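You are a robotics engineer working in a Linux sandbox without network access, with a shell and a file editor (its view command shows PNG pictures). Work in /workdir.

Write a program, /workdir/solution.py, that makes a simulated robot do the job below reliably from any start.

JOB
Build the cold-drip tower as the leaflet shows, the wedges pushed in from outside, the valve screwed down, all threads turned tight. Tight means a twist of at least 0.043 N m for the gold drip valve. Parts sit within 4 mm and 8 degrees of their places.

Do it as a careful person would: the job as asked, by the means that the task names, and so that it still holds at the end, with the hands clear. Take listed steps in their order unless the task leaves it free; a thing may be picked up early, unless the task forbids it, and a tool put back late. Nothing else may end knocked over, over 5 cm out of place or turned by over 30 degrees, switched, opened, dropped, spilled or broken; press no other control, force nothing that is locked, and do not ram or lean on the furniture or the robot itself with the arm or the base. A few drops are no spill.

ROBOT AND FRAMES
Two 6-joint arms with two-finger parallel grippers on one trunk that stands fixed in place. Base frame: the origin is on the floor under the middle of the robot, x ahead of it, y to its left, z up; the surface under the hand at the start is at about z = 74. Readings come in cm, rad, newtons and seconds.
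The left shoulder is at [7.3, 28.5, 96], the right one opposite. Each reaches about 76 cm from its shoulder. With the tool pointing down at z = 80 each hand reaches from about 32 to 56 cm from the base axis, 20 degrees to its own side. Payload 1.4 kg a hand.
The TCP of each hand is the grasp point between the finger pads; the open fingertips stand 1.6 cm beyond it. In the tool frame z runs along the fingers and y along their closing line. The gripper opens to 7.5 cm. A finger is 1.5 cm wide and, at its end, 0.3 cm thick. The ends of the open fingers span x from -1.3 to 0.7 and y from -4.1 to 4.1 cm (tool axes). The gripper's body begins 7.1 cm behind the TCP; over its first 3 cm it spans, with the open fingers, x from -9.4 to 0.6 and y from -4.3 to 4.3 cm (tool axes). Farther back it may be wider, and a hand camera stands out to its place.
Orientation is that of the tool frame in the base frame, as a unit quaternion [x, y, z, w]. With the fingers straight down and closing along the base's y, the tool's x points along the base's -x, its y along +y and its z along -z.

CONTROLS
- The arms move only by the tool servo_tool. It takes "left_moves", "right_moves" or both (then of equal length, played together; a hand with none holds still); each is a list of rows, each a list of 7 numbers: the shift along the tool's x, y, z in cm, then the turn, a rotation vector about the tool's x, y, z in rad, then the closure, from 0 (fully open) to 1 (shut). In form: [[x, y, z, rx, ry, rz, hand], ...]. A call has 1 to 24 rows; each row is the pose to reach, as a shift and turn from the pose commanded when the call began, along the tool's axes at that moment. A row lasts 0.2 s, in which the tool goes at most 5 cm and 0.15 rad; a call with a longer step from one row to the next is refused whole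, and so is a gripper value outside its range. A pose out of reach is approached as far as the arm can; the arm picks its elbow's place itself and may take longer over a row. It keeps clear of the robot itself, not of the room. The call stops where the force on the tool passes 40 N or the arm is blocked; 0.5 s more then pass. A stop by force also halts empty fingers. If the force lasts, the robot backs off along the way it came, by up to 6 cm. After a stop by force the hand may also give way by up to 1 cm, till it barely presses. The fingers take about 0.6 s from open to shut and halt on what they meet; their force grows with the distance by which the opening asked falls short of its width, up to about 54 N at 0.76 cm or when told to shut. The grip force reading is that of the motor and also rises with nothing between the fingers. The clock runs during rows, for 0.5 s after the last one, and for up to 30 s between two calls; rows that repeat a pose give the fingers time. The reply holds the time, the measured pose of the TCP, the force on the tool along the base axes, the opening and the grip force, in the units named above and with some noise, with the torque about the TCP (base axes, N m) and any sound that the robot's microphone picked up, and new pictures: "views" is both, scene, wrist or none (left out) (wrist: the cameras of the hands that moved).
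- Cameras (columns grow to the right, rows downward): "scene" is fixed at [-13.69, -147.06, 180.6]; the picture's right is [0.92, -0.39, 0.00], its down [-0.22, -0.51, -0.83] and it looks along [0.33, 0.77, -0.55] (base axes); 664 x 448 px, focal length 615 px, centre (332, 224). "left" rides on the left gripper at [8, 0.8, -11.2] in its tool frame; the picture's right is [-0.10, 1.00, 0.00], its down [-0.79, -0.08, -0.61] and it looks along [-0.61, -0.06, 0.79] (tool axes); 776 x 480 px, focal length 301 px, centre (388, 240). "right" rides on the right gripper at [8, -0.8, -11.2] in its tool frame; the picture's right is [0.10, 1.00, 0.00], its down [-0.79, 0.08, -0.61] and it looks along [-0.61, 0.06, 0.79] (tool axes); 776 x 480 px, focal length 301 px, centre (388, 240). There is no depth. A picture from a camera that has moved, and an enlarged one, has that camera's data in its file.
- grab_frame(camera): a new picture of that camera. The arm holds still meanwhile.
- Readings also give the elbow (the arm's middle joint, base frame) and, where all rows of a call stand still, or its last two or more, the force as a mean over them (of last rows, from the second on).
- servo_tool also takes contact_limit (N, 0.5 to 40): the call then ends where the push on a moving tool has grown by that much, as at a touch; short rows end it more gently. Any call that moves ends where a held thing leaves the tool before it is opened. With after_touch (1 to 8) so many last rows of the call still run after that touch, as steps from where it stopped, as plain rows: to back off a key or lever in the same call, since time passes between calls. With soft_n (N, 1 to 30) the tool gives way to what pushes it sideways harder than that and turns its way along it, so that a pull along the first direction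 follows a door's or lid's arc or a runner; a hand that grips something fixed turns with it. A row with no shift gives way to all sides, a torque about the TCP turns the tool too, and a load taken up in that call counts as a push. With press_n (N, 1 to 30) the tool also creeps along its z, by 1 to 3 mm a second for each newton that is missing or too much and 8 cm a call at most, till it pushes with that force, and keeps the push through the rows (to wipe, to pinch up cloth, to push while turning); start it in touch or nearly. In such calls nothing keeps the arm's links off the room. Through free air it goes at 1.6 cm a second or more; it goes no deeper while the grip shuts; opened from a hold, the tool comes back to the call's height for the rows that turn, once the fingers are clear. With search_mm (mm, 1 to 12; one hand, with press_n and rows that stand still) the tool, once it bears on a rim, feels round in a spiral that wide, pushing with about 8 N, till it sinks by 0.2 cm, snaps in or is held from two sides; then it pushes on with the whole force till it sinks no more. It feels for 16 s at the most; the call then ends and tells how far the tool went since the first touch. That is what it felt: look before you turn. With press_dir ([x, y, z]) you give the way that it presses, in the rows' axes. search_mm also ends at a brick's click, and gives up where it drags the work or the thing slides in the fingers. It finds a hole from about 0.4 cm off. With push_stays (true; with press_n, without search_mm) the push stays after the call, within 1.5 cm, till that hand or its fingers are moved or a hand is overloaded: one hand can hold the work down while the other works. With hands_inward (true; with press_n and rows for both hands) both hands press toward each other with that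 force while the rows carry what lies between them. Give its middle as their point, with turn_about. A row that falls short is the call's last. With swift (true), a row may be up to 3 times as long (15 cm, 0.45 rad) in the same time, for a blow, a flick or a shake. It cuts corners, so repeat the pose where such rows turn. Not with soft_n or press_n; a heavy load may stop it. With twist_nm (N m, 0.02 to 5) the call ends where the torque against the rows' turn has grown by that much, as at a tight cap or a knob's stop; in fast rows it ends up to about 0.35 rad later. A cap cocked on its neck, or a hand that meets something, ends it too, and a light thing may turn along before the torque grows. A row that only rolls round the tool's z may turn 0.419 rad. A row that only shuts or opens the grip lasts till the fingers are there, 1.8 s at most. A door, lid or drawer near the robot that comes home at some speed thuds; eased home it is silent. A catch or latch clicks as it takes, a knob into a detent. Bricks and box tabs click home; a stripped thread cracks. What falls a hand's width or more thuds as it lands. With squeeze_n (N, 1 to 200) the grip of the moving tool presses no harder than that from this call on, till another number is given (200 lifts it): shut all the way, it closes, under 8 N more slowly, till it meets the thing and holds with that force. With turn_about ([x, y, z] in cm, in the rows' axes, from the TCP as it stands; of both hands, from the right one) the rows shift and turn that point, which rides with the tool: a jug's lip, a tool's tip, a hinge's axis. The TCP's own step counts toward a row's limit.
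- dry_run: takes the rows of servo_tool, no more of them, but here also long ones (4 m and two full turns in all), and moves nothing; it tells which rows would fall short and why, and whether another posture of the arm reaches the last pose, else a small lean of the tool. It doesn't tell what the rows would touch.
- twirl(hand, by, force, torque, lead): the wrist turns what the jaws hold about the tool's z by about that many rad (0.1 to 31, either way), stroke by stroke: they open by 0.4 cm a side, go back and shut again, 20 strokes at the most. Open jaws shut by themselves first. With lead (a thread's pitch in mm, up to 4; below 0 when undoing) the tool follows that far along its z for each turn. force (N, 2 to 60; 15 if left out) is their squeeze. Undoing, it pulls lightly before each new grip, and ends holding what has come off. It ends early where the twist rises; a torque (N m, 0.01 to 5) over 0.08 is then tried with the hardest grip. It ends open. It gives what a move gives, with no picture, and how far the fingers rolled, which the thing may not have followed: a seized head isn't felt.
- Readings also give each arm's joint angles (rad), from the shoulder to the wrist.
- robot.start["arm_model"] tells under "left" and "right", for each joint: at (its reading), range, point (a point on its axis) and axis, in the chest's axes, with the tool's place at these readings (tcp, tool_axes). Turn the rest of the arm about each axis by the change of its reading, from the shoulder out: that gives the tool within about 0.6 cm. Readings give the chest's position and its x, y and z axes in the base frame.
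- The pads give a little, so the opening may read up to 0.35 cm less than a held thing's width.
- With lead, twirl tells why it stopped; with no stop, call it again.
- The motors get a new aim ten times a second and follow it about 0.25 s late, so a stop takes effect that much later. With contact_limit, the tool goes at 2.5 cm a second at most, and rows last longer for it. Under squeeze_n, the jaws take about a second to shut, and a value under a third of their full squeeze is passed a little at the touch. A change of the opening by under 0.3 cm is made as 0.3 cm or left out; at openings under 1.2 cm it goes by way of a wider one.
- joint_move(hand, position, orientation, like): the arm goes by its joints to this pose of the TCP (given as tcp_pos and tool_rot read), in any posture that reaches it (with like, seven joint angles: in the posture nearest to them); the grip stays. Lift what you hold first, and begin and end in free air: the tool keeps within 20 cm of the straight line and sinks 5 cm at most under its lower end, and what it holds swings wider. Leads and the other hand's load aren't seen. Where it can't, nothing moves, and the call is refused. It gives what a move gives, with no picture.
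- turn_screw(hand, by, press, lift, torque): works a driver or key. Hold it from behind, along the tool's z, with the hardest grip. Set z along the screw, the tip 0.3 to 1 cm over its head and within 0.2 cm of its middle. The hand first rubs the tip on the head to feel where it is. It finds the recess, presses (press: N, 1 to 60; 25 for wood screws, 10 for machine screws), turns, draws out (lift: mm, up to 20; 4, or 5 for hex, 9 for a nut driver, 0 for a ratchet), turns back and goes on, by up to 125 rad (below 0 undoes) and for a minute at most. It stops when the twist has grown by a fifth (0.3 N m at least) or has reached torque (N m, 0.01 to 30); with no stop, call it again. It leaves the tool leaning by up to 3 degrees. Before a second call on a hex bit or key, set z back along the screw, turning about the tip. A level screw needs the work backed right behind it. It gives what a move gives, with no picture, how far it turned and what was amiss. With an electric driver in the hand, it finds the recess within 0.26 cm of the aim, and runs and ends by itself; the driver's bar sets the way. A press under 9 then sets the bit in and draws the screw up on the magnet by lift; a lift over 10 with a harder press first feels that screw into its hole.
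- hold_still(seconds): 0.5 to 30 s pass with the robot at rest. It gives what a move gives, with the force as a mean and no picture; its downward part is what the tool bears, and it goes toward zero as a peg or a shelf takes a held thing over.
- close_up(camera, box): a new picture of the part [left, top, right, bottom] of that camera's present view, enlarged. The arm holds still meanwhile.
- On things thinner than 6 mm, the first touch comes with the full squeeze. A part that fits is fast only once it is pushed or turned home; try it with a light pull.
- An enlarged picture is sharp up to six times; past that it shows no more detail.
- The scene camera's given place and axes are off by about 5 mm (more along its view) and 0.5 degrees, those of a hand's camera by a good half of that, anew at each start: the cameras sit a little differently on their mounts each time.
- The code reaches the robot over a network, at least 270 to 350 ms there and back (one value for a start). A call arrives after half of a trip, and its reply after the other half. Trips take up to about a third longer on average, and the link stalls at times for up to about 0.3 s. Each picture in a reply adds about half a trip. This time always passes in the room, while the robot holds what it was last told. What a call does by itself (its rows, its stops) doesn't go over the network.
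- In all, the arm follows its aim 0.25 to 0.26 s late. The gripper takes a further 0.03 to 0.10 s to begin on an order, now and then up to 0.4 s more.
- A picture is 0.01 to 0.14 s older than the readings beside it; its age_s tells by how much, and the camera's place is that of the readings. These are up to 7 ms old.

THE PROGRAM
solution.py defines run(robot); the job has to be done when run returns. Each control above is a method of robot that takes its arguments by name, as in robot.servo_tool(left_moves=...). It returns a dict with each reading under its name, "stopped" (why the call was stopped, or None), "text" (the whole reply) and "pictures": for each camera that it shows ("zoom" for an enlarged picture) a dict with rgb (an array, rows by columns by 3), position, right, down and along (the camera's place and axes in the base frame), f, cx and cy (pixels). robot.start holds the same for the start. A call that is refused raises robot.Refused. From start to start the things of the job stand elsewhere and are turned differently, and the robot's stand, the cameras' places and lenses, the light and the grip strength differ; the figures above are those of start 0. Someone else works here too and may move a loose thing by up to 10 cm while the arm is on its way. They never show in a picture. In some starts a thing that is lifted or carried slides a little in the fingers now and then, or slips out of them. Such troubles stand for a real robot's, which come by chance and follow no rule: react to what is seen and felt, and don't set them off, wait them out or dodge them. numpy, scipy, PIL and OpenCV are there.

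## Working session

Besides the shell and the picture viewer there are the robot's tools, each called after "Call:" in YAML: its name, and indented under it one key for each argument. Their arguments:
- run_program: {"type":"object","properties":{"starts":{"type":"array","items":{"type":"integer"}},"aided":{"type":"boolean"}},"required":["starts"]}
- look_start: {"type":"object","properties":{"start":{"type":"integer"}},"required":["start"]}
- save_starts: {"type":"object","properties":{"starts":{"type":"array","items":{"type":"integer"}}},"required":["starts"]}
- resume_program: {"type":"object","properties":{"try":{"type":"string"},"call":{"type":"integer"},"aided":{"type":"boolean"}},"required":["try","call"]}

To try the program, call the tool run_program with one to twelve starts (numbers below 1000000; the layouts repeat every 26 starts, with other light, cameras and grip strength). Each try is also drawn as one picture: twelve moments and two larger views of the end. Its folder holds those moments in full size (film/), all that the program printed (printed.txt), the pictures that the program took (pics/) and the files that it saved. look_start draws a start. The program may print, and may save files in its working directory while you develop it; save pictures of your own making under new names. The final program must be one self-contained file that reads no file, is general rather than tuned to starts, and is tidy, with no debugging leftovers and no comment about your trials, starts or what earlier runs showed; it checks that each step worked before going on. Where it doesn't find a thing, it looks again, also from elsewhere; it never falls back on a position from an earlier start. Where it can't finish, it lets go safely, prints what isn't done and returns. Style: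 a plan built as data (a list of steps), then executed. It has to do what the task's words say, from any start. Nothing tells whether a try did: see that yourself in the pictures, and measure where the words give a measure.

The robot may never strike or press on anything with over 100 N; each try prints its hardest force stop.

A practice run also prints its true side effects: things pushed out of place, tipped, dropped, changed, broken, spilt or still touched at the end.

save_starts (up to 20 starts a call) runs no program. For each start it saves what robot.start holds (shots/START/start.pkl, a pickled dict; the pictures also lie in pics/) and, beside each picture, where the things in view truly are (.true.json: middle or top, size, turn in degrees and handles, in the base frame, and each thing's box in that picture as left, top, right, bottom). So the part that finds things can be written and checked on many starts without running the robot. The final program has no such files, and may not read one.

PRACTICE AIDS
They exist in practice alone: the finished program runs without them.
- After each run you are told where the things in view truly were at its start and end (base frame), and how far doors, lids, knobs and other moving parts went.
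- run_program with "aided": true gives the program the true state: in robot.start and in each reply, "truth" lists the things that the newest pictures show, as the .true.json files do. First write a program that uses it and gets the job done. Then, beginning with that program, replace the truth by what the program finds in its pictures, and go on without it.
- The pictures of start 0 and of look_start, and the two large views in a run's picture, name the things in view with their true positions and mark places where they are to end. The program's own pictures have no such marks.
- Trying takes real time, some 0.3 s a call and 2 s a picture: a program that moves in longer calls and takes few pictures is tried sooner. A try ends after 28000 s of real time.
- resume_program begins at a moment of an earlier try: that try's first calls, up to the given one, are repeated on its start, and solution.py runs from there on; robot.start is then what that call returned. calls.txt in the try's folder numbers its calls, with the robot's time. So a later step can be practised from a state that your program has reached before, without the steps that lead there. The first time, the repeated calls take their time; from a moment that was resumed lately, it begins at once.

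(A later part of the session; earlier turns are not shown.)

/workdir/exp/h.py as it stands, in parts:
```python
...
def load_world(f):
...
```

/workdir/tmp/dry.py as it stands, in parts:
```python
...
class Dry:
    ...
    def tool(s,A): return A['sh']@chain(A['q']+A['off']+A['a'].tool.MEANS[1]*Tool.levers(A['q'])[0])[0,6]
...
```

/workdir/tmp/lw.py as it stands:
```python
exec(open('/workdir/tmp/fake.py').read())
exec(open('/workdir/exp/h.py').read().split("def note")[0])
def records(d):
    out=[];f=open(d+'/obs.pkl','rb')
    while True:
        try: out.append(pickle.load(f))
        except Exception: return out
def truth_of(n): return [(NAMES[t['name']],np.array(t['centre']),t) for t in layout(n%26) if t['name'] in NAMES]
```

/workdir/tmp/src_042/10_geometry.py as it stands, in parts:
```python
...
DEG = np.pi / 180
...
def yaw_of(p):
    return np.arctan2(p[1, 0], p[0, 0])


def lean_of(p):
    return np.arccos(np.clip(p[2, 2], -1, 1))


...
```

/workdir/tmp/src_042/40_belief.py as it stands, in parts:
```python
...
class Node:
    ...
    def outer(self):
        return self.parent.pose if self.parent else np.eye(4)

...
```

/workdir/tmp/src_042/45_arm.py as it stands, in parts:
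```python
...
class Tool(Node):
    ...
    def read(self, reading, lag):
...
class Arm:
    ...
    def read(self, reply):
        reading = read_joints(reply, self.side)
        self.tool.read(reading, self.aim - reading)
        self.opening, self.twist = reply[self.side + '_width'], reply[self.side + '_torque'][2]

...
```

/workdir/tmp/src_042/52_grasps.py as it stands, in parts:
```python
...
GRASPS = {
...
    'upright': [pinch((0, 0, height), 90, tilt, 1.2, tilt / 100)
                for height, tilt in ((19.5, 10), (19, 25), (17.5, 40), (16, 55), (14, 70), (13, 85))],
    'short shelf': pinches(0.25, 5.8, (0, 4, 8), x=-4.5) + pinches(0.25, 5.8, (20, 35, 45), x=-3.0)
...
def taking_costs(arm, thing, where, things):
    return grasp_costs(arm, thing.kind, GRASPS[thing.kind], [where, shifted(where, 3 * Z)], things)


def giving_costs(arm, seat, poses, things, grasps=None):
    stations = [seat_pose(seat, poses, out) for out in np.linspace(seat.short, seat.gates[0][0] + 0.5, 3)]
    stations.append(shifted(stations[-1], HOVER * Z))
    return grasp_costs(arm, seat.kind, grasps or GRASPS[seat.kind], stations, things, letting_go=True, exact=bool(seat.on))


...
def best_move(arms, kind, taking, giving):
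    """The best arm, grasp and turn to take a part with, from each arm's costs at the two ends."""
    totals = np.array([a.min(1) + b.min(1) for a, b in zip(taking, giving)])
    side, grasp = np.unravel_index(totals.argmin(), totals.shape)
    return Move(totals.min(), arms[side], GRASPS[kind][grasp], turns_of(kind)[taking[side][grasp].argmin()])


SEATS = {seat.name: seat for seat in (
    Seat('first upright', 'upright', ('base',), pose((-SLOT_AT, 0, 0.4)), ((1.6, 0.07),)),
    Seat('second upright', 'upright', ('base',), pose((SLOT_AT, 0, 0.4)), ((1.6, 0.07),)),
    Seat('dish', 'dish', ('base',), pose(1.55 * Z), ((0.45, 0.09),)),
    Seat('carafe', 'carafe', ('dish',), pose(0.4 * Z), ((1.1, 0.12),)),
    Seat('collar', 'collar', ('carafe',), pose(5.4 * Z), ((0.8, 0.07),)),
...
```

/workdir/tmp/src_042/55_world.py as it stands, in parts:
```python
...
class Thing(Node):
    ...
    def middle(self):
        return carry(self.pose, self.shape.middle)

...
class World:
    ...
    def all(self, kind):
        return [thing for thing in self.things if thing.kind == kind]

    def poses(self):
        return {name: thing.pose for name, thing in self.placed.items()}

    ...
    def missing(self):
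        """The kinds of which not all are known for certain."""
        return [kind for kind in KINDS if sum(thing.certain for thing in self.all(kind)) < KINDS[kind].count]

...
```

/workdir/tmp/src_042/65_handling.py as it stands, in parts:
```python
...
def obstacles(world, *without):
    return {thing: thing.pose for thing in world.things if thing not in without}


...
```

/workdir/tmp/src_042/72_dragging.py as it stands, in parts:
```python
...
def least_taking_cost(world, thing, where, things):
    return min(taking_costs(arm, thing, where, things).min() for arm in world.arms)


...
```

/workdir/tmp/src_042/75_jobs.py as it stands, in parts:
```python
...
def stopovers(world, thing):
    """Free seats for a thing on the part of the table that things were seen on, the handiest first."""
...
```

View /workdir/runs/043_start23/film.png

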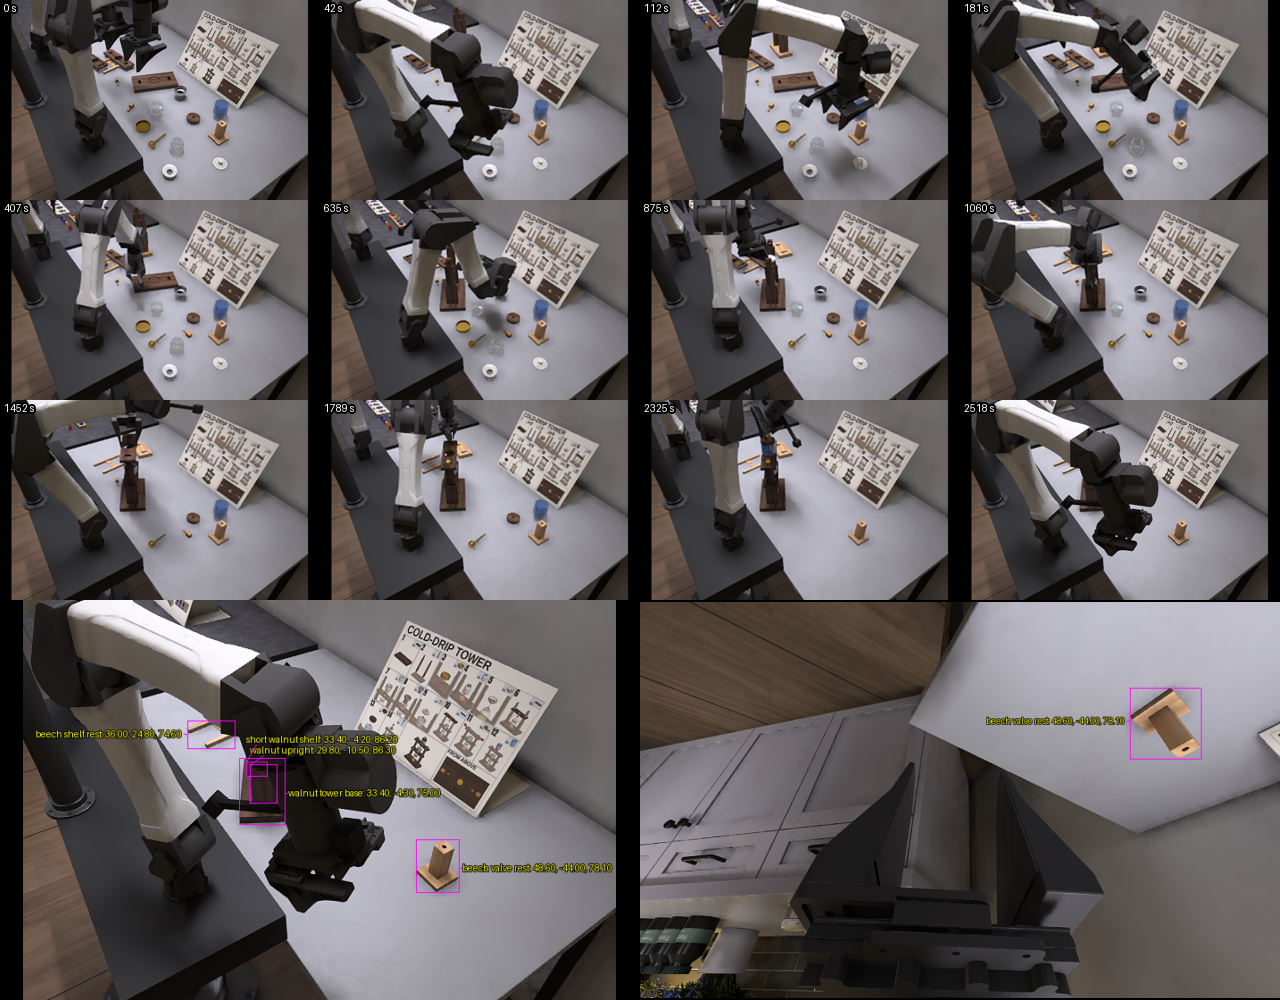

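```bash
cd /workdir && cat src/70_site.py src/72_dragging.py; cat tmp/q51.py
```

```text
# ---------------------------------------------------------------- choosing where to build

Standin = namedtuple('Standin', 'name shape')
Rehearsal = namedtuple('Rehearsal', 'cost aside giving')
Rehearsal.__doc__ = "What building at a site costs, the parts to put aside first, and each kind's costs at its seat."
STOPOVER_COST = 2.5
NEAREST_X, SITE_GAP = 19.0, 1.5
HARDEST_FIRST = ('first wedge', 'second wedge', 'short shelf', 'long shelf', 'valve', 'lid')


def room_at(shape, where, things):
    """The gap between a shape at a pose and the nearest of some things."""
    back = inverse(where)
    return min([shape.distance(carry(back @ there, thing.shape.hull)).min() for thing, there in things.items()
                if np.linalg.norm(carry(back @ there, thing.shape.middle) - shape.middle) < shape.radius + thing.shape.radius + 6] + [6.0])


def move_cost(arms, kind, taking, giving):
    """The cost of bringing a part, directly or by way of the table."""
    detour = np.min(taking) + np.min(giving) + STOPOVER_COST if kind != 'upright' else np.inf
    return min(best_move(arms, kind, taking, giving).cost, detour)


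def movable(thing):
    """Whether a thing is a part that lies flat on the table and may be put aside."""
    return thing.kind in GRASPS and thing.kind not in ('upright', 'valve') and thing.pose[2, 3] < TABLE + 0.3


def clearing_costs(world, loose):
    """What it costs to put each movable part aside before the building begins."""
    return {thing: min(np.min([taking_costs(arm, thing, where, obstacles(world, thing)) for arm in world.arms]), 40) + STOPOVER_COST + 1
            for thing, where in loose.items() if movable(thing)}


def remoteness(x, y):
    """How far a spot lies from the middle of the area in which both hands work best."""
    return np.hypot((x - 33) / 6, (y + 6) / 11)


def rehearse(world, site, loose, clearing, limit=np.inf):
    """Goes through the building at a site among the loose things in thought, until the cost passes a limit."""
    aside = [thing for thing in clearing if room_at(SHAPES['base'], site, {thing: loose[thing]}) < SITE_GAP]
    total, poses, rooms, givings = remoteness(*site[:2, 3]) ** 2 + sum(clearing[thing] for thing in aside), {'base': site}, {}, {}
    things = {**{thing: where for thing, where in loose.items() if thing not in aside}, Standin('base', SHAPES['base']): site}
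    for name, seat in SEATS.items():
        part = next((thing for thing in things if thing in loose and thing.kind == seat.kind), None)
        things = {thing: where for thing, where in things.items() if thing is not part}
        rooms[name], poses[name] = (part, things), seat_pose(seat, poses)
        things = {**things, Standin(name, SHAPES[seat.kind]): poses[name]}
    for name in sorted(SEATS, key=lambda name: name not in HARDEST_FIRST):
        part, things = rooms[name]
        giving = givings[SEATS[name].kind] = [giving_costs(arm, SEATS[name], poses, things) for arm in world.arms]
        cost = np.min(giving)
        total += 20 * (cost > TOO_COSTLY)
        if part and cost < TOO_COSTLY:
            early = clearing.get(part, np.inf) + cost
            cost = move_cost(world.arms, part.kind, [taking_costs(arm, part, part.pose, things) for arm in world.arms], giving)
            cost += 4 * (cost > TOO_COSTLY)
            aside += [part] * bool(early < min(cost, 30) - 1)
            cost = min(cost, early)
        total += min(cost, 30)
        if total > limit:
            return Rehearsal(np.inf, aside, givings)
    for name in ('first wedge', 'second wedge'):
        total += min(np.min([clamping_costs(arm, poses[name], rooms[name][1]) for arm in world.arms]), 20)
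    return Rehearsal(total + best_stroke(world.arms, poses['valve'], rooms['lid'][1])[0], aside, givings)


def sites(world, loose):
    """Poses for the base, each unlike those before it; first the handy ones that have room around them and need little clearing."""
    spots, half = np.array(list(itertools.product(np.arange(25, 53, 1.5), np.arange(-39, 31, 1.5)))), SHAPES['base'].high[:2]
    options = []
    for yaw in np.arange(0, 180, 10) * DEG:
        axes = turn(Z * yaw)[:2, :2]
        corners = spots[:, None] + SHAPES['base'].corners[:, :2] @ axes.T
        ranks = remoteness(*spots.T) + 0.3 * abs(np.cos(yaw)) + 99 * ~(world.within(corners, 0.7) & (corners[..., 0].min(1) > NEAREST_X))
        for thing, where in loose.items():
            points = carry(where, thing.shape.hull)
            gaps = np.linalg.norm(np.maximum(np.abs((spots @ axes)[:, None] - points[:, :2] @ axes) - half, 0), axis=2)
            crowding = 0.3 * np.exp(-np.maximum(gaps - 0.6 * np.minimum(points[:, 2] - TABLE, 8), 0).min(1) / 2.5)
            ranks += np.where(gaps.min(1) < SITE_GAP, 0.8 if movable(thing) else 99, crowding)
        options += [(rank, *spot, yaw) for rank, spot in zip(ranks, spots) if rank < 99]
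    chosen = np.zeros((0, 3))
    for _, *site in sorted(options):
        if (np.hypot(np.linalg.norm(chosen[:, :2] - site[:2], axis=1) / 4, wrap(chosen[:, 2] - site[2], np.pi) / 0.3) > 1).all():
            chosen = np.vstack([chosen, site])
            yield flat_pose(*site)


# ---------------------------------------------------------------- drawing in what cannot be taken

OUT_OF_REACH = 10.0
TIP = both_fingers([(0.65, 0.276, 1.6), (-0.42, 0.276, 1.6)], 0.0)
Rake = namedtuple('Rake', 'point setbacks touch push')
Rake.__doc__ = """A point of a part, how far behind it a corner of the shut fingers may be set, how far behind it that touches,
and the push that keeps it in a hollow."""
RAKES = {'lid': Rake((0, 0, 1.9), (0.1,), 0.1, 5.0), 'collar': Rake((0, 0, 2.05), (0.0,), 0.0, 3.0),
         'dish': Rake((0, 0, 1.65), (0.0,), 0.0, 4.0), 'wedge': Rake((-0.8, 0, 0.45), (1.6, 2.0, 2.5, 3.0), 1.0, 0.0),
         'spreader': Rake((0, 0, 0.75), (1.3, 1.8, 2.3), 1.0, 0.0), **dict.fromkeys(SHELVES, Rake((0, 0, 0.6), (-0.9,), -1.6, 0.0))}


def least_taking_cost(world, thing, where, things):
    return min(taking_costs(arm, thing, where, things).min() for arm in world.arms)


@lru_cache
def corner_down():
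    """Tool poses whose lowest point, a square corner of the shut fingers, is at the origin."""
    heading, tilt, roll = np.random.default_rng(2).uniform(-np.pi, np.pi, (3, 24000))
    angles = np.column_stack([heading, (165 - 57 * np.abs(np.sin(tilt))) * DEG, 80 * np.sin(roll) * DEG])
    tools = np.tile(np.eye(4), (len(angles), 1, 1))
    tools[:, :3, :3] = Rotation.from_euler('ZYZ', angles).as_matrix()
    corners = TIP @ tools[:, :3, :3].swapaxes(1, 2)
    tools[:, :3, 3] = -corners[range(len(angles)), corners[..., 2].argmin(1)]
    return tools


def free_shifts(world, thing):
    """Straight ways along the table that are free for a thing."""
    things, start = obstacles(world, thing, *world.all('rest') * (thing.kind in SHELVES)), thing.pose
    least = min(room_at(thing.shape, start, things) - 0.1, 1.0)
    for angle in np.arange(24) * 15 * DEG:
        for distance in np.arange(1, 11):
            shift = distance * turn(Z * angle) @ X
            if room_at(thing.shape, shifted(start, shift), things) < least or not world.within(thing.corners + shift, 1.0):
                break
            if distance in (3, 5, 7, 10):
                yield shift


def drawn(thing, shift):
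    """Where a thing comes to lie after a shift; a shelf that leans on the rest's end tips level if it is pushed up onto it."""
    where = shifted(thing.pose, shift)
    uphill = lean_of(where) > 0.1 and shift @ unit(where[:3, 2] * (1, 1, 0)) < -1.9
    return about(thing.middle + shift, uphill * swing(where[:3, 2], Z)) @ where


def raking_poses(arm, thing, things, start, way):
    """Tool poses with which an arm can draw a corner of its fingers along a way from a start, and the strain of each."""
    tools = pose(start) @ corner_down()
    tools = tools[arm.margin(arm.solve(tools)) > 0][:1200]
    joints = arm.solve(np.stack([tools, backed(tools, STANDOFF), pose(way / 2) @ tools, pose(way) @ tools], 1))
    margin, room = arm.margin(joints).min(1), np.full(len(tools), -1.0)
    usable = margin > 0
    if usable.any():
        usable[usable] = Space(arm, {thing: thing.pose}, 0.0).clearance(joints[usable, 0]) > 0.4
    if usable.any():
        room[usable] = Space(arm, things, 0.0).clearance(joints[usable], 2.5, wary=True).reshape(usable.sum(), -1).min(1)
    return tools, strain_of(arm, tools, room, margin)


def plan_drag(world, thing, most_strain):
    """The arm, the tool's pose and the shift of the best way to drag a thing toward where it can be taken, if there is one."""
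    things, rake, best = obstacles(world, thing), RAKES[thing.kind], (9 * TOO_COSTLY,)
    shifts = [(least_taking_cost(world, thing, drawn(thing, 0.7 * shift), {}) + np.linalg.norm(shift) / 10
               + least_taking_cost(world, thing, drawn(thing, shift), things), shift) for shift in free_shifts(world, thing)]
    for (cost, shift), setback, arm in itertools.product(sorted(shifts, key=lambda option: option[0]), rake.setbacks, world.arms):
        if cost + 2 * setback < best[0]:
            way = shift + unit(shift) * (setback - rake.touch)
            tools, strains = raking_poses(arm, thing, things, carry(thing.pose, rake.point) - setback * unit(shift), way)
            options = [(cost + strain + 2 * (setback + tool[2, 2]), arm, tool, way) for tool, strain in zip(tools, strains) if strain < most_strain]
            best = min([best] + options, key=lambda option: option[0])
    return best[1:]


def find_along(world, camera, thing, way):
    """Finds a thing that may have stayed behind anywhere on its way to its believed place."""
    view = world.picture(camera, np.vstack([thing.surroundings(), thing.surroundings() - way]))
    spread = resting_doubt(thing.kind, thing.pose, 1.2, 0.5)
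    fits = [world.fit(view, thing.shape, start, spread, thing)[0]
            for share in np.linspace(0, 1, 5) for start in readings(thing.kind, shifted(thing.pose, -share * way))]
    found = max(fits, key=lambda fit: fit.support * fit.share).pose
    thing.local = found if thing.kind in SHELVES else resting(thing.kind, *carry(found, thing.shape.middle)[:2], yaw_of(found))
    thing.loosen(spread / 4)
    sight(world, camera, thing)


def drag(thing, arm, tool, shift):
    """Sets the shut fingers' end into a hollow of a thing, or behind it, and pulls it along the table."""
    reach_for(arm, thing, Grasp(inverse(thing.pose) @ tool, 0.0, 0.0), 0.0)
    start = arm.pose
    try:
        arm.bear_down(RAKES[thing.kind].push)
        arm.glide(shifted(arm.pose, shift), 2.0, free=False)
    finally:
        arm.bear_down(0.0)
    way = difference(arm.pose, start)[:3] * (1, 1, 0)
    thing.local = shifted(thing.local, way)
    arm.glide(shifted(arm.pose, 3 * Z), 3.0, free=False)
    back_away(arm, least=7)
    arm.grip(FULL_OPENING)
    find_along(arm.world, arm.camera, thing, way)


def draw_in(world, thing, things, most_strain=1.5 * TOO_COSTLY):
    """Drags a low part until a hand can take it from among some things; tells whether it was dragged."""
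    drags = 0
    while drags < 4 and thing.kind in RAKES and least_taking_cost(world, thing, thing.pose, things) > OUT_OF_REACH / (2 if drags else 1):
        way = plan_drag(world, thing, most_strain)
        if not way:
            break
        drag(thing, *way)
        drags += 1
    return drags > 0
exec(open('/workdir/tmp/lw.py').read())
for n in sys.argv[1:]:
    w=load_world('/workdir/tmp/W/%s.pkl'%n);print(n,'missing',w.missing(),'shoulders',[a.tool.outer[:3,3].round(1).tolist() for a in w.arms],'area',w.area.round().tolist())
    for t in w.things:
        if t.kind in GRASPS:
            a,b=least_taking_cost(w,t,t.pose,{}),least_taking_cost(w,t,t.pose,obstacles(w,t))
            if b>3: print('   ',t.kind,t.middle.round(1),round(yaw_of(t.pose)/DEG),'lean %.0f'%(lean_of(t.pose)/DEG),t.certain,'alone %.1f among %.1f'%(a,b))
        if t.kind in('rest','long shelf') and t.middle[0]<35: print('      ',t.kind,t.middle.round(1),round(yaw_of(t.pose)/DEG),t.certain)
```

```bash
cd /workdir && cat src/52_grasps.py src/50_planning.py
```

```text
# ---------------------------------------------------------------- ways to hold the parts, and their seats

Grasp = namedtuple('Grasp', 'tool width cost spare rough', defaults=(1.5, False))
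Grasp.__doc__ = """The tool's pose in a part's frame, the part's width there, a penalty, and how much wider the fingers open.
A rough grasp may turn the part, and only serves to bring it to a better spot."""
PAD = np.array([0.1, 0, 1.0])
TILTS, BACK_TILTS = (-15, 0, 10, 20, 30, 38, 45, 50), (-42, -28)
STANDOFF, HOVER, KNOB_OPENING = 5.0, 1.2, 5.0


def pinch(point, heading, tilt, width, cost=0.0):
    axes = tool_axes(heading * DEG, tilt * DEG)
    return Grasp(pose(point - axes @ PAD, axes), width, cost)


def pinches(lowest, width, tilts=BACK_TILTS + TILTS, x=0.0, headings=(0,), cost=0.0):
    """Grasps whose fingertips come down to a height on the part; those that show it from aside are preferred."""
    return [pinch((x, 0, lowest + 0.6 * np.cos(tilt * DEG) + 0.55 * np.sin(abs(tilt) * DEG)), heading, tilt, width,
                  cost + abs(tilt - 25) / 100) for tilt in tilts for heading in headings]


def slot_pinches(lowest, width, tilts, x, cost=0.0):
    """Grasps along a board with one fingertip in a slot; a finger that leans on its slanted side is set off the middle."""
    return [grasp._replace(tool=grasp.tool @ pose(0.5 * (tilt <= 0) * X), spare=0.8)
            for tilt in tilts for grasp in pinches(lowest, width, [tilt], x, (90, -90), cost)]


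def roughly(grasps):
    return [grasp._replace(rough=True) for grasp in grasps]


def long_pinches(lowest, width):
    """Grasps of a far vessel with the very tips of the fingers, as flat as the camera under them allows."""
    return [Grasp(flat_pose(0, 0, heading * DEG, 0) @ grasp.tool, width, 4 + 4 * short, rough=True) for short in (0.9, 1.2, 1.5)
            for grasp in pinches(lowest, width, [51 + 4 * lowest - short], -short) for heading in (0, 5, 10)]


END_PINCHES = roughly(pinches(0.3, 5.8, (-15, 0, 20, 40), x=8.2, cost=4.0) + pinches(0.3, 5.8, (-30, -15, 0, 20), x=4.0, cost=3.0)
                      + pinches(0.3, 5.8, (-42, -28, -14), cost=2.5) + slot_pinches(0.35, 4.42, (-12, 0), x=4.32, cost=4.0))
GRASPS = {
    'base': slot_pinches(0.7, 2.63, (1, 10, 20, 30, 38, 45), x=9.19),
    'upright': [pinch((0, 0, height), 90, tilt, 1.2, tilt / 100)
                for height, tilt in ((19.5, 10), (19, 25), (17.5, 40), (16, 55), (14, 70), (13, 85))],
    'short shelf': pinches(0.25, 5.8, (0, 4, 8), x=-4.5) + pinches(0.25, 5.8, (20, 35, 45), x=-3.0)
    + pinches(0.3, 5.8, (47, 50), x=-8.3, cost=0.5) + slot_pinches(0.35, 4.42, (10, 22, 35), x=4.32, cost=2.0) + END_PINCHES
    + roughly(slot_pinches(0.25, 1.15, (-24, -12, 0, 15), x=8.43, cost=5.0)),
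    'long shelf': pinches(0.25, 5.8, TILTS[:7]) + pinches(0.25, 5.8, TILTS[1:7], x=-3.5, cost=0.3)
    + slot_pinches(0.45, 4.42, (22,), x=4.32, cost=3.0) + END_PINCHES,
    'wedge': pinches(0.3, 1.6, x=-1.0) + pinches(0.7, 1.6, TILTS[1:7], x=-1.4, headings=(180,), cost=0.6)
    + pinches(1.0, 2.0, TILTS[1:7], x=-1.0, headings=(90, -90), cost=3.0)
    + roughly(pinches(0.9, 2.05, (-42, -28, -14, 0, 20, 38, 50), -1.0, range(0, 360, 20), 5.0)),
    'dish': pinches(0.62, 5.8),
    'carafe': pinches(2.3, 5.0) + long_pinches(2.9, 5.0),
    'collar': pinches(0.7, 4.8),
    'brewing glass': pinches(3.4, 5.6, BACK_TILTS + TILTS + (60,)) + long_pinches(3.9, 5.6),
    'basket': pinches(3.9, 5.6, BACK_TILTS + TILTS + (60,)) + long_pinches(3.55, 5.6),
    'spreader': pinches(0.65, 1.56),
    'blue glass': pinches(3.2, 5.6, TILTS) + pinches(4.2, 5.6, BACK_TILTS + TILTS + (60,), cost=0.5) + long_pinches(5.0, 5.6),
    'lid': pinches(0.8, 5.6),
    'valve': [pinch(KNOB * Z, 0, tilt, 2.6) for tilt in (60, 72, 84, 96, 108, 120, 130, -45, -60, -75, -90)],
}
CLAMPS = pinches(0.95, 3.2, TILTS[1:] + (60,), x=-0.4, headings=(90, -90))
TALL = ('upright', 'carafe', 'brewing glass', 'blue glass')
SQUEEZES = {'base': 60, 'upright': 35, 'short shelf': 45, 'long shelf': 45}

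UPRIGHTS = ('first upright', 'second upright')
Seat = namedtuple('Seat', 'name kind on local gates way short', defaults=(Z, 0.0))
Seat.__doc__ = """A part's place: its pose in the frames of the parts it sits on, and the way out of it.  Each gate is a
distance along that way where the fit gets narrower, with the error that may be left there; short is where it is let go."""


def seat_pose(seat, poses, out=0.0):
    """The pose of a part some way out of its seat; poses maps the names of the parts in place to their poses."""
    local = seat.local @ pose(out * seat.way)
    if seat.on == UPRIGHTS:
        a, b = (carry(poses[name], local[:3, 3]) for name in UPRIGHTS)
        return pose((a + b) / 2, turn(Z * np.arctan2(b[1] - a[1], b[0] - a[0])))
    if len(seat.on) == 2:
        shelf, post = (poses[name] for name in seat.on)
        local = shifted(local, carry(inverse(shelf) @ post, (UPPER_SHOULDER + 1.6) * Z) * (1, 1, 0))
    return poses[seat.on[0]] @ local if seat.on else local


def on_table(kind, x, y, yaw):
    where = resting(kind, x, y, yaw)
    where[2, 3] = TABLE if kind != 'valve' else where[2, 3]
    return Seat('the table', kind, (), where, ((0.3, 0.4),), where[2, :3])


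def turns_of(kind):
    """The turns about its own axis that leave a part as it was."""
    count = 24 if SHAPES[kind].round else KINDS[kind].turns
    return np.array([flat_pose(0, 0, 2 * np.pi * i / count, 0) for i in range(count)])


def opening_for(grasp, letting_go=False):
    return min(grasp.width + (0.8 if letting_go else grasp.spare), FULL_OPENING)


def backed(tools, distance):
    return tools @ pose(-distance * Z)


def blinded(arm, tools):
    """Whether the robot's deck hides the goal from a hand's camera on its way to these tool poses."""
    goals = tools[..., :3, 3]
    rays = (backed(tools, 10.0) @ arm.camera.local)[..., :3, 3] - goals
    share = (DECK.high[2] - goals[..., 2]) / np.maximum(rays[..., 2], 0.1)
    return (share > 0) & (share < 1) & (goals[..., 0] + share * rays[..., 0] < DECK.high[0] + 0.8)


def strain_of(arm, tools, room, margin):
    """What tool poses cost for little room, little margin in the joints, a blocked view and likeness to poses that went wrong."""
    snags = sum(np.exp(-(((tools - snag)[..., :3, :] * (2, 2, 2, 0.15)) ** 2).sum((-1, -2))) for snag in arm.snags)
    return 6 * np.exp(-np.maximum(room, -1) / 0.35) + 4 * np.exp(-np.maximum(margin, -0.2) / 0.06) + 3 * snags + 12 * blinded(arm, tools)


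def grasp_costs(arm, kind, grasps, stations, things, letting_go=False, exact=False):
    """What each grasp and turn costs for a part that passes some poses and is taken or left at the first of them.

    things maps obstacles to their poses."""
    tools = np.array(stations) @ (turns_of(kind) @ np.array([grasp.tool for grasp in grasps])[:, None])[:, :, None]
    joints = arm.solve(np.concatenate([tools, backed(tools[:, :, :1], STANDOFF / 2), backed(tools[:, :, :1], STANDOFF)], 2))
    margin, room = arm.margin(joints).min(2), np.full(tools.shape[:2], -1.0)
    for i, grasp in enumerate(grasps):
        possible = margin[i] > -0.05
        if possible.any() and not (exact and grasp.rough):
            space = Space(arm, things, opening_for(grasp, letting_go))
            room[i, possible] = space.clearance(joints[i, possible], 2.5, wary=True).reshape(possible.sum(), -1).min(1)
    return strain_of(arm, tools[:, :, 0], room, margin) + [[grasp.cost / 2] for grasp in grasps]


def taking_costs(arm, thing, where, things):
    return grasp_costs(arm, thing.kind, GRASPS[thing.kind], [where, shifted(where, 3 * Z)], things)


def giving_costs(arm, seat, poses, things, grasps=None):
    stations = [seat_pose(seat, poses, out) for out in np.linspace(seat.short, seat.gates[0][0] + 0.5, 3)]
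    stations.append(shifted(stations[-1], HOVER * Z))
    return grasp_costs(arm, seat.kind, grasps or GRASPS[seat.kind], stations, things, letting_go=True, exact=bool(seat.on))


def clamping_costs(arm, wedge, things):
    return grasp_costs(arm, 'wedge', CLAMPS, [wedge], things)[:, 0]


def best_stroke(arms, valve, things):
    """The cost, the arm, the grasp and the angle of the best way to turn the knob of a valve at a pose."""
    options, step = [], 10
    for arm, tilt in itertools.product(arms, (10, 20, 30, 40, 50, 60)):
        grasps = pinches(7.45, 2.6, [tilt], headings=range(0, -480, -step))
        tools = valve @ np.array([grasp.tool for grasp in grasps])
        joints = arm.solve(np.array([tools, pose(0.8 * Z) @ tools, backed(tools, 3.0)]))
        margin = arm.margin(joints).min(0)
        fine = margin > 0.1
        if fine.any():
            fine[fine] = Space(arm, things, KNOB_OPENING).clearance(joints[0, fine]) > 1.5
        for first in range(360 // step):
            span = max(np.cumprod(fine[first:first + 13]).sum() - 1, 0) * step
            options.append((240 / (span + 10) + tilt / 60 - min(margin[first], 0.4), arm, grasps[first], span * DEG))
    return min(options, key=lambda option: option[0])


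Move = namedtuple('Move', 'cost arm grasp turn')
TOO_COSTLY = 7.0


def best_move(arms, kind, taking, giving):
    """The best arm, grasp and turn to take a part with, from each arm's costs at the two ends."""
    totals = np.array([a.min(1) + b.min(1) for a, b in zip(taking, giving)])
    side, grasp = np.unravel_index(totals.argmin(), totals.shape)
    return Move(totals.min(), arms[side], GRASPS[kind][grasp], turns_of(kind)[taking[side][grasp].argmin()])


SEATS = {seat.name: seat for seat in (
    Seat('first upright', 'upright', ('base',), pose((-SLOT_AT, 0, 0.4)), ((1.6, 0.07),)),
    Seat('second upright', 'upright', ('base',), pose((SLOT_AT, 0, 0.4)), ((1.6, 0.07),)),
    Seat('dish', 'dish', ('base',), pose(1.55 * Z), ((0.45, 0.09),)),
    Seat('carafe', 'carafe', ('dish',), pose(0.4 * Z), ((1.1, 0.12),)),
    Seat('collar', 'collar', ('carafe',), pose(5.4 * Z), ((0.8, 0.07),)),
    Seat('short shelf', 'short shelf', UPRIGHTS, pose(LOWER_SHOULDER * Z), ((12.6, 0.09), (9.5, 0.1))),
    Seat('brewing glass', 'brewing glass', ('short shelf',), pose(-1.4 * Z), ((2.6, 0.15),)),
    Seat('basket', 'basket', ('brewing glass',), pose(1.46 * Z), ((3.84, 0.25), (1.04, 0.12))),
    Seat('spreader', 'spreader', ('basket',), pose(4.05 * Z), ((0.65, 0.12),)),
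    Seat('long shelf', 'long shelf', UPRIGHTS, pose(UPPER_SHOULDER * Z), ((3.1, 0.09),)),
    Seat('first wedge', 'wedge', ('long shelf', 'first upright'), flat_pose(-0.6, 0, 0, 1.28), ((2.4, 0.07),), -X, 1.0),
    Seat('second wedge', 'wedge', ('long shelf', 'second upright'), flat_pose(0.6, 0, np.pi, 1.28), ((2.4, 0.07),), -X, 1.0),
    Seat('blue glass', 'blue glass', ('long shelf',), pose(-1.4 * Z), ((2.6, 0.15),)),
    Seat('lid', 'lid', ('blue glass',), pose(6.78 * Z), ((0.72, 0.06),)),
    Seat('valve', 'valve', ('lid',), pose(-5.18 * Z), ((6.95, 0.1),), Z, 0.25),
)}


# ---------------------------------------------------------------- keeping clear

DECK = Shape([box(-25, 16.5, 43, 78.6, 88.0)], lines=box_lines(-25, 16.5, 43, 78.6, 88.0))
TRUNK = Shape([*DECK.boxes, box(-25, 11, 43, 70, 79), box(-25, 7, 7, 70, 170)], lines=box_lines(-25, 16.5, 43, 70, 170))
SHOULDER_ROOM, TRUNK_GUARD, CRUISING_HEIGHT = 8.5, 0.5, 9.0
JOINT_LEVERS = np.array([45, 45, 45, 30, 22, 16])


class Space:
    """The room as one arm meets it, with a given opening and load; things maps each obstacle to its pose."""

    def __init__(self, arm, things, opening=None, load=None, other=None):
        self.arm, self.opening, self.load = arm, opening, load
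        self.solids = [(thing.shape, inverse(where)) for thing, where in things.items()]
        self.other = other.balls(other.joints, load=load_of(other)) if other else None

    def clearance(self, joints, enough=3.0, wary=False):
        """The least distance to anything for each row of joint angles, told up to enough.

        A wary count makes less of the distances of what is not steered by sight: all but the fingertips and the load."""
        centres, radii = self.arm.balls(joints, self.opening, self.load)
        gaps = np.minimum(centres[..., 2] - TABLE - radii, enough)
        hand = slice(len(radii) - sum(map(len, LINK_BALLS.values())))
        own = np.linalg.norm(centres[:, hand, :2] - self.arm.tool.outer[:2, 3], axis=2) - SHOULDER_ROOM - radii[hand]
        gaps[:, hand] = np.minimum(gaps[:, hand], np.minimum(own, self.from_guard(joints, centres[:, hand]) - radii[hand]))
        low, high = centres.min((0, 1)), centres.max((0, 1))
        for shape, back in self.solids + [(TRUNK, np.eye(4))]:
            middle = back[:3, :3].T @ (shape.middle - back[:3, 3])
            if np.linalg.norm(middle - np.clip(middle, low, high)) > shape.radius + enough + 4:
                continue
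            local = centres @ back[:3, :3].T + back[:3, 3]
            near = np.maximum(shape.low - local, local - shape.high).max(2) < enough + radii
            gaps[near] = np.minimum(gaps[near], shape.distance(local[near]) - np.broadcast_to(radii, near.shape)[near])
        if self.other:
            for centre, radius in zip(*coarse(self.other[0][0], self.other[1])):
                gaps = np.minimum(gaps, np.linalg.norm(centres - centre, axis=2) - radii - radius - 1.5)
        return (gaps * np.where(wary & (radii > 0.45), 0.6, 1.0)).min(1)

    def from_guard(self, joints, points):
        """How far rows of points of the hand are from the zone about the trunk that the robot, going by its readings, keeps out of."""
        arm, result, near = self.arm, np.full(points.shape[:2], np.inf), (points[..., 0] < 25) & (points[..., 2] < 97)
        rows = near.any(1)
        if rows.any():
            joints = np.reshape(joints, (-1, 6))[rows]
            as_read = arm.nominal_shoulder @ chain(arm.tool.readings_for(joints))[:, 6] @ np.linalg.inv(arm.tool.outer @ chain(joints)[:, 6])
            points = points[rows] @ as_read[:, :3, :3].swapaxes(1, 2) + as_read[:, None, :3, 3]
            result[near] = TRUNK.distance(points[near[rows]]) - TRUNK_GUARD
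        return result

    def height(self, joints):
        """How far the lowest point is above the table, for each row of joint angles."""
        centres, radii = self.arm.balls(joints, self.opening, self.load)
        return (centres[..., 2] - radii).min(1) - TABLE

    def passable(self, a, b, clear):
        """Whether all postures on the straight way between two are clear."""
        path = np.linspace(a, b, 3 + int(np.abs(b - a) @ JOINT_LEVERS / 2.0))
        return clear(path[::4]) and clear(path)

    def route(self, goal, widening):
        """Postures to pass on a way to the goal that keeps clear of what is known, and above what may not be.

        The room that it keeps grows, from what there is at its ends, at the rate of widening."""
        start = self.arm.joints
        ends = np.array([start, goal])
        room, height = self.clearance(ends) - 0.15, self.height(ends) - 0.3

        def clear(path):
            away = np.linalg.norm((path[:, None] - ends) * JOINT_LEVERS, axis=2)
            return ((self.height(path) >= np.minimum((height + 0.2 * np.maximum(away - 8, 0)).min(1), CRUISING_HEIGHT)).all()
                    and (self.clearance(path) >= np.minimum((room + widening * np.maximum(away - 3, 0)).min(1), 2.2)).all())

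        if self.passable(start, goal, clear):
            return [goal]
        random, trees = self.arm.world.random, [[(start, None)], [(goal, None)]]
        for attempt in range(450):
            if attempt == 40:
                for tree in trees:
                    tree += self.escapes(tree[0], clear)
            grown, other = trees[attempt % 2], trees[1 - attempt % 2]
            share, wildness = random.uniform() ** 2, 0.1 + attempt % 150 / 200
            near = grown[random.integers(len(grown)) * (attempt > 40)][0]
            via = near + share * (other[0][0] - near) + wildness * random.normal(size=6) * (1, 1, 1, 1, 0.5, 1)
            via += random.uniform() * np.array([0, -0.7, 0.5, 0, 0, 0])
            if self.arm.margin(via[None])[0] < 0.02 or not clear(via[None]):
                continue
            links = [min(tree, key=lambda node: np.abs(node[0] - via).sum()) for tree in (grown, other)]
            if not self.passable(links[0][0], via, clear):
                continue
            grown.append((via, links[0]))
            if self.passable(via, links[1][0], clear):
                way = branch(grown[-1])[::-1] + branch(links[1])
                return self.shortened(way[::-1] if attempt % 2 else way, clear)
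        raise Blocked(f'there is no clear way for the {self.arm.side} arm')

    def escapes(self, root, clear):
        """Nodes of the postures that straight moves of the tool lead to from a root's posture."""
        nodes, tool = [], self.arm.tool.outer @ chain(root[0])[0, 6]
        for direction in [Z, -tool[:3, 2], *level_ways(tool), *unit(np.array(level_ways(tool)) + Z)]:
            node = root
            for via in self.arm.solve(np.array([shifted(tool, distance * direction) for distance in (3, 6, 10, 15, 20)])):
                if self.arm.margin(via[None])[0] < 0.02 or not self.passable(node[0], via, clear):
                    break
                node = (via, node)
                nodes.append(node)
        return nodes

    def shortened(self, way, clear):
        result = [0]
        while result[-1] < len(way) - 1:
            result.append(next(i for i in range(len(way) - 1, result[-1], -1)
                               if i == result[-1] + 1 or self.passable(way[result[-1]], way[i], clear)))
        return [way[i] for i in result[1:]]


def level_ways(tool):
    """Level directions, square and oblique to the fingers' closing line."""
    return [turn(Z * angle) @ unit(tool[:3, 1] * (1, 1, 0)) for angle in np.arange(8) * np.pi / 4]


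def branch(node):
    return [node[0]] + (branch(node[1]) if node[1] else [])


def coarse(centres, radii):
    """Fewer, larger balls that cover the given ones."""
    result, left = [], np.ones(len(radii), bool)
    while left.any():
        i = np.flatnonzero(left)[radii[left].argmax()]
        reach = np.linalg.norm(centres - centres[i], axis=1) + radii
        covered = left & (reach <= max(radii[i], 3.0) + 0.5)
        result.append((centres[i], reach[covered].max()))
        left &= ~covered
    return map(np.array, zip(*result))


def load_of(arm):
    """Points of what an arm holds, in its tool's frame."""
    return carry(arm.held.local, arm.held.shape.hull) if arm.held else None
```

```bash
cd /workdir && grep -n "STEP short shelf" -A14 runs/043_start21/log.txt | cut -c1-220; grep -n "STEP short shelf" -A6 runs/043_start47/log.txt | cut -c1-220; ls runs/043_start21/w_* runs/043_start47/w_* | tr '\n' ' '; cat > tmp/q60.py <<'E'
exec(open('/workdir/tmp/lw.py').read())
import glob
for r in sys.argv[2:]:
    w=load_world(sorted(glob.glob('/workdir/runs/%s/w_*%s*.pkl'%(r,sys.argv[1])))[0]);print(r,'missing',w.missing(),'shoulders',[a.tool.outer[:3,3].round(1).tolist() for a in w.arms],'area',w.area.round().tolist())
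    for t in w.things:
        if t.kind in GRASPS and t not in getattr(w,'placed',{}).values():
            a,b=least_taking_cost(w,t,t.pose,{}),least_taking_cost(w,t,t.pose,obstacles(w,t))
            if b>3: print('   ',t.kind,t.middle.round(1),round(yaw_of(t.pose)/DEG),'lean %.0f'%(lean_of(t.pose)/DEG),t.certain,'alone %.1f among %.1f'%(a,b))
        if t.kind in('rest','long shelf','rack') : print('      ',t.kind,t.middle.round(1),round(yaw_of(t.pose)/DEG),t.certain)
E
python3 tmp/q60.py collar 043_start21 043_start47;python3 tmp/q60.py look-over 043_start21 043_start47; python3 tmp/q51.py 21
```

```text
144: 628 1001.3 STEP short shelf
145- 628 1001.3 TROUBLE no hand can bring the short shelf to its place
146- 632 1013.8 TROUBLE no hand can bring the short shelf to its place
147- 635 1023.5 TROUBLE no hand can bring the short shelf to its place
148- 637 1029.7 TROUBLE no hand can bring the short shelf to its place
149- 637 1029.7 TROUBLE no hand can bring the short shelf to its place
150- 637 1029.7 TROUBLE no hand can bring the short shelf to its place
151- 637 1029.7 TROUBLE no hand can bring the short shelf to its place
152- 638 1036.6 SNAP short shelf cpu 296
153- 638 1036.6 STEP clear the left hand
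154- 641 1045.9 SNAP clear the left hand cpu 296
155- 641 1045.9 STEP clear the right hand
156- 645 1060.2 SNAP clear the right hand cpu 296
126: 637  947.9 STEP short shelf
127- 637  947.9 TROUBLE no hand can bring the short shelf to its place
128- 641  960.1 TROUBLE no hand can bring the short shelf to its place
129- 642  963.7 TROUBLE no hand can bring the short shelf to its place
130- 642  963.7 TROUBLE no hand can bring the short shelf to its place
131- 642  963.7 TROUBLE no hand can bring the short shelf to its place
132- 642  963.7 TROUBLE no hand can bring the short shelf to its place
runs/043_start21/w_0194_look-over-the-table_246.5.pkl runs/043_start21/w_0195_draw-in-what-is-out-of-reach_248.2.pkl runs/043_start21/w_0196_choose-the-site_279.5.pkl runs/043_start21/w_0231_set-the-base_343.7.pkl runs/043_start21/w_0394_first-upright_562.6.pkl runs/043_start21/w_0449_second-upright_643.5.pkl runs/043_start21/w_0508_dish_759.7.pkl runs/043_start21/w_0572_carafe_886.6.pkl runs/043_start21/w_0628_collar_1001.3.pkl runs/043_start21/w_0638_short-shelf_1036.6.pkl runs/043_start21/w_0641_clear-the-left-hand_1045.9.pkl runs/043_start21/w_0645_clear-the-right-hand_1060.2.pkl runs/043_start47/w_0232_look-over-the-table_276.6.pkl runs/043_start47/w_0233_draw-in-what-is-out-of-reach_278.2.pkl runs/043_start47/w_0234_choose-the-site_309.5.pkl runs/043_start47/w_0272_set-the-base_385.0.pkl runs/043_start47/w_0336_first-upright_480.6.pkl runs/043_start47/w_0387_second-upright_555.0.pkl runs/043_start47/w_0434_dish_640.6.pkl runs/043_start47/w_0502_carafe_755.9.pkl runs/043_start47/w_0637_collar_947.9.pkl runs/043_start47/w_0643_short-shelf_972.6.pkl runs/043_start47/w_0646_clear-the-left-hand_984.6.pkl runs/043_start47/w_0650_clear-the-right-hand_999.0.pkl 043_start21 missing []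 shoulders [[6.2, 30.2, 96.1], [4.9, -30.3, 96.2]] area [[15.0, -51.0], [54.0, 40.0]]
       long shelf [35.1 24.1 75.8] 90 True
       rack [46.5 19.7 75. ] 95 True
       rest [29.  22.3 74.6] -5 True
    short shelf [22.  31.  75.5] 56 lean 17 True alone 3.0 among 3.0
043_start47 missing [] shoulders [[6.5, 30.3, 96.3], [5.5, -30.1, 96.3]] area [[15.0, -51.0], [55.0, 40.0]]
       rack [47.  19.9 75. ] 96 True
       long shelf [35.6 24.4 75.8] 90 True
       rest [29.4 22.5 74.6] -5 True
043_start21 missing [] shoulders [[6.2, 30.1, 96.0], [4.9, -30.3, 95.8]] area [[15.0, -51.0], [54.0, 40.0]]
       long shelf [35.1 24.1 75.8] 90 True
       rack [46.5 19.6 75. ] 95 True
       rest [29.  22.2 74.6] -5 True
    wedge [20.1 11.6 74.9] 120 lean 0 True alone 2.9 among 3.5
043_start47 missing ['collar', 'brewing glass'] shoulders [[6.6, 30.3, 96.0], [5.5, -30.2, 96.1]] area [[15.0, -51.0], [55.0, 40.0]]
       rack [47.  19.9 75. ] 96 True
       long shelf [35.6 24.4 75.8] 90 True
       rest [29.5 22.5 74.6] -5 True
    wedge [20.6 11.9 74.9] 120 lean 0 True alone 2.9 among 3.5
21 missing [] shoulders [[6.4, 30.1, 95.9], [5.0, -30.2, 95.7]] area [[15.0, -51.0], [54.0, 40.0]]
       rest [29.2 22.1 74.6] 175 True
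    wedge [20.3 11.6 74.9] 120 lean 0 True alone 2.9 among 3.5
    short shelf [22.2 30.9 75.4] 55 lean 17 True alone 3.0 among 3.0
```

```bash
cd /workdir && cat > tmp/q61.py <<'E'
exec(open('/workdir/tmp/lw.py').read())
import glob
for r in ('043_start21','043_start47'):
    w=load_world(sorted(glob.glob('/workdir/runs/%s/w_*collar*.pkl'%r))[0])
    t,=w.all('short shelf');things=obstacles(w,t);seat=SEATS['short shelf']
    taking=[taking_costs(a,t,t.pose,things) for a in w.arms];giving=[giving_costs(a,seat,w.poses(),things) for a in w.arms]
    for k in range(2): print('take',taking[k].min(1).round(1).clip(0,99).tolist());print('give',giving[k].min(1).round(1).clip(0,99).tolist())
    S=list(stopovers(w,t));print(len(S),[(s.local[:2,3].round().tolist(),round(yaw_of(s.local)/DEG)) for s in S][:30])
    for s in S[:12]:
        there=[taking_costs(a,t,s.local,things) for a in w.arms]
        print('  ',best_move(w.arms,t.kind,taking,there).cost.round(1),best_move(w.arms,t.kind,there,giving).cost.round(1))
E
python3 tmp/q61.py; cat tmp/sh.py; python3 tmp/sh.py 043_start21 f11
```

```text
take [99.0, 99.0, 99.0, 99.0, 99.0, 99.0, 99.0, 99.0, 99.0, 99.0, 99.0, 99.0, 99.0, 99.0, 3.9, 18.3, 99.0, 99.0, 3.9, 8.6, 99.0, 99.0, 90.5, 5.3, 82.2, 99.0, 99.0, 99.0, 99.0, 99.0, 3.0, 99.0, 24.7, 99.0, 23.1, 62.1, 19.2]
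give [99.0, 99.0, 99.0, 99.0, 99.0, 99.0, 99.0, 99.0, 99.0, 99.0, 99.0, 61.4, 58.3, 60.6, 99.0, 99.0, 99.0, 99.0, 99.0, 99.0, 99.0, 99.0, 99.0, 99.0, 99.0, 99.0, 99.0, 99.0, 99.0, 99.0, 99.0, 99.0, 99.0, 99.0, 99.0, 99.0, 99.0]
take [99.0, 99.0, 99.0, 99.0, 99.0, 99.0, 99.0, 99.0, 99.0, 99.0, 99.0, 99.0, 99.0, 99.0, 99.0, 99.0, 99.0, 99.0, 99.0, 99.0, 99.0, 99.0, 99.0, 99.0, 99.0, 99.0, 99.0, 99.0, 99.0, 99.0, 99.0, 99.0, 99.0, 99.0, 99.0, 99.0, 99.0]
give [10.0, 4.4, 6.7, 21.2, 99.0, 99.0, 8.3, 3.8, 59.1, 99.0, 58.2, 64.3, 58.4, 61.3, 99.0, 99.0, 99.0, 99.0, 99.0, 99.0, 99.0, 99.0, 99.0, 99.0, 99.0, 99.0, 99.0, 99.0, 99.0, 99.0, 99.0, 99.0, 99.0, 99.0, 99.0, 99.0, 99.0]
0 []
take [99.0, 99.0, 99.0, 99.0, 99.0, 99.0, 99.0, 99.0, 99.0, 99.0, 99.0, 99.0, 99.0, 99.0, 4.0, 12.7, 99.0, 99.0, 3.9, 7.6, 99.0, 99.0, 89.5, 4.4, 52.5, 99.0, 99.0, 99.0, 99.0, 99.0, 2.9, 99.0, 18.5, 99.0, 24.2, 44.1, 18.7]
give [99.0, 99.0, 99.0, 99.0, 99.0, 99.0, 17.1, 12.4, 99.0, 99.0, 64.5, 55.7, 56.6, 55.9, 99.0, 99.0, 99.0, 99.0, 99.0, 99.0, 99.0, 99.0, 99.0, 99.0, 99.0, 99.0, 99.0, 99.0, 99.0, 99.0, 99.0, 99.0, 99.0, 99.0, 99.0, 99.0, 99.0]
take [99.0, 99.0, 99.0, 99.0, 99.0, 99.0, 99.0, 99.0, 99.0, 99.0, 99.0, 99.0, 99.0, 99.0, 99.0, 99.0, 99.0, 99.0, 99.0, 99.0, 99.0, 99.0, 99.0, 99.0, 99.0, 99.0, 99.0, 99.0, 99.0, 99.0, 99.0, 99.0, 99.0, 99.0, 99.0, 99.0, 99.0]
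give [10.2, 4.3, 6.6, 20.8, 99.0, 99.0, 8.4, 3.8, 58.5, 99.0, 57.2, 60.4, 56.8, 57.1, 99.0, 99.0, 99.0, 99.0, 99.0, 99.0, 99.0, 99.0, 99.0, 99.0, 99.0, 99.0, 99.0, 99.0, 99.0, 99.0, 99.0, 99.0, 99.0, 99.0, 99.0, 99.0, 99.0]
0 []
import sys,glob,cv2,numpy as np
d=glob.glob('/workdir/runs/*'+sys.argv[1])[0];ims=[]
for n in sys.argv[2:]:
    f=glob.glob(d+'/pics/%03d_*.png'%(int(n)+1))[0] if n[0]!='f' else glob.glob(d+'/film/%02d_*.png'%int(n[1:]))[0]
    im=cv2.imread(f);s=min(640/im.shape[1],420/im.shape[0]);im=cv2.resize(im,None,fx=s,fy=s,interpolation=cv2.INTER_AREA);c=np.zeros((420,640,3),np.uint8);c[:im.shape[0],:im.shape[1]]=im;cv2.putText(c,n,(5,20),0,.6,(0,255,255),1);ims.append(c)
if len(ims)%2: ims.append(0*c)
cv2.imwrite('/workdir/tmp/v.png',np.vstack([np.hstack(ims[i:i+2]) for i in range(0,len(ims),2)]))
```

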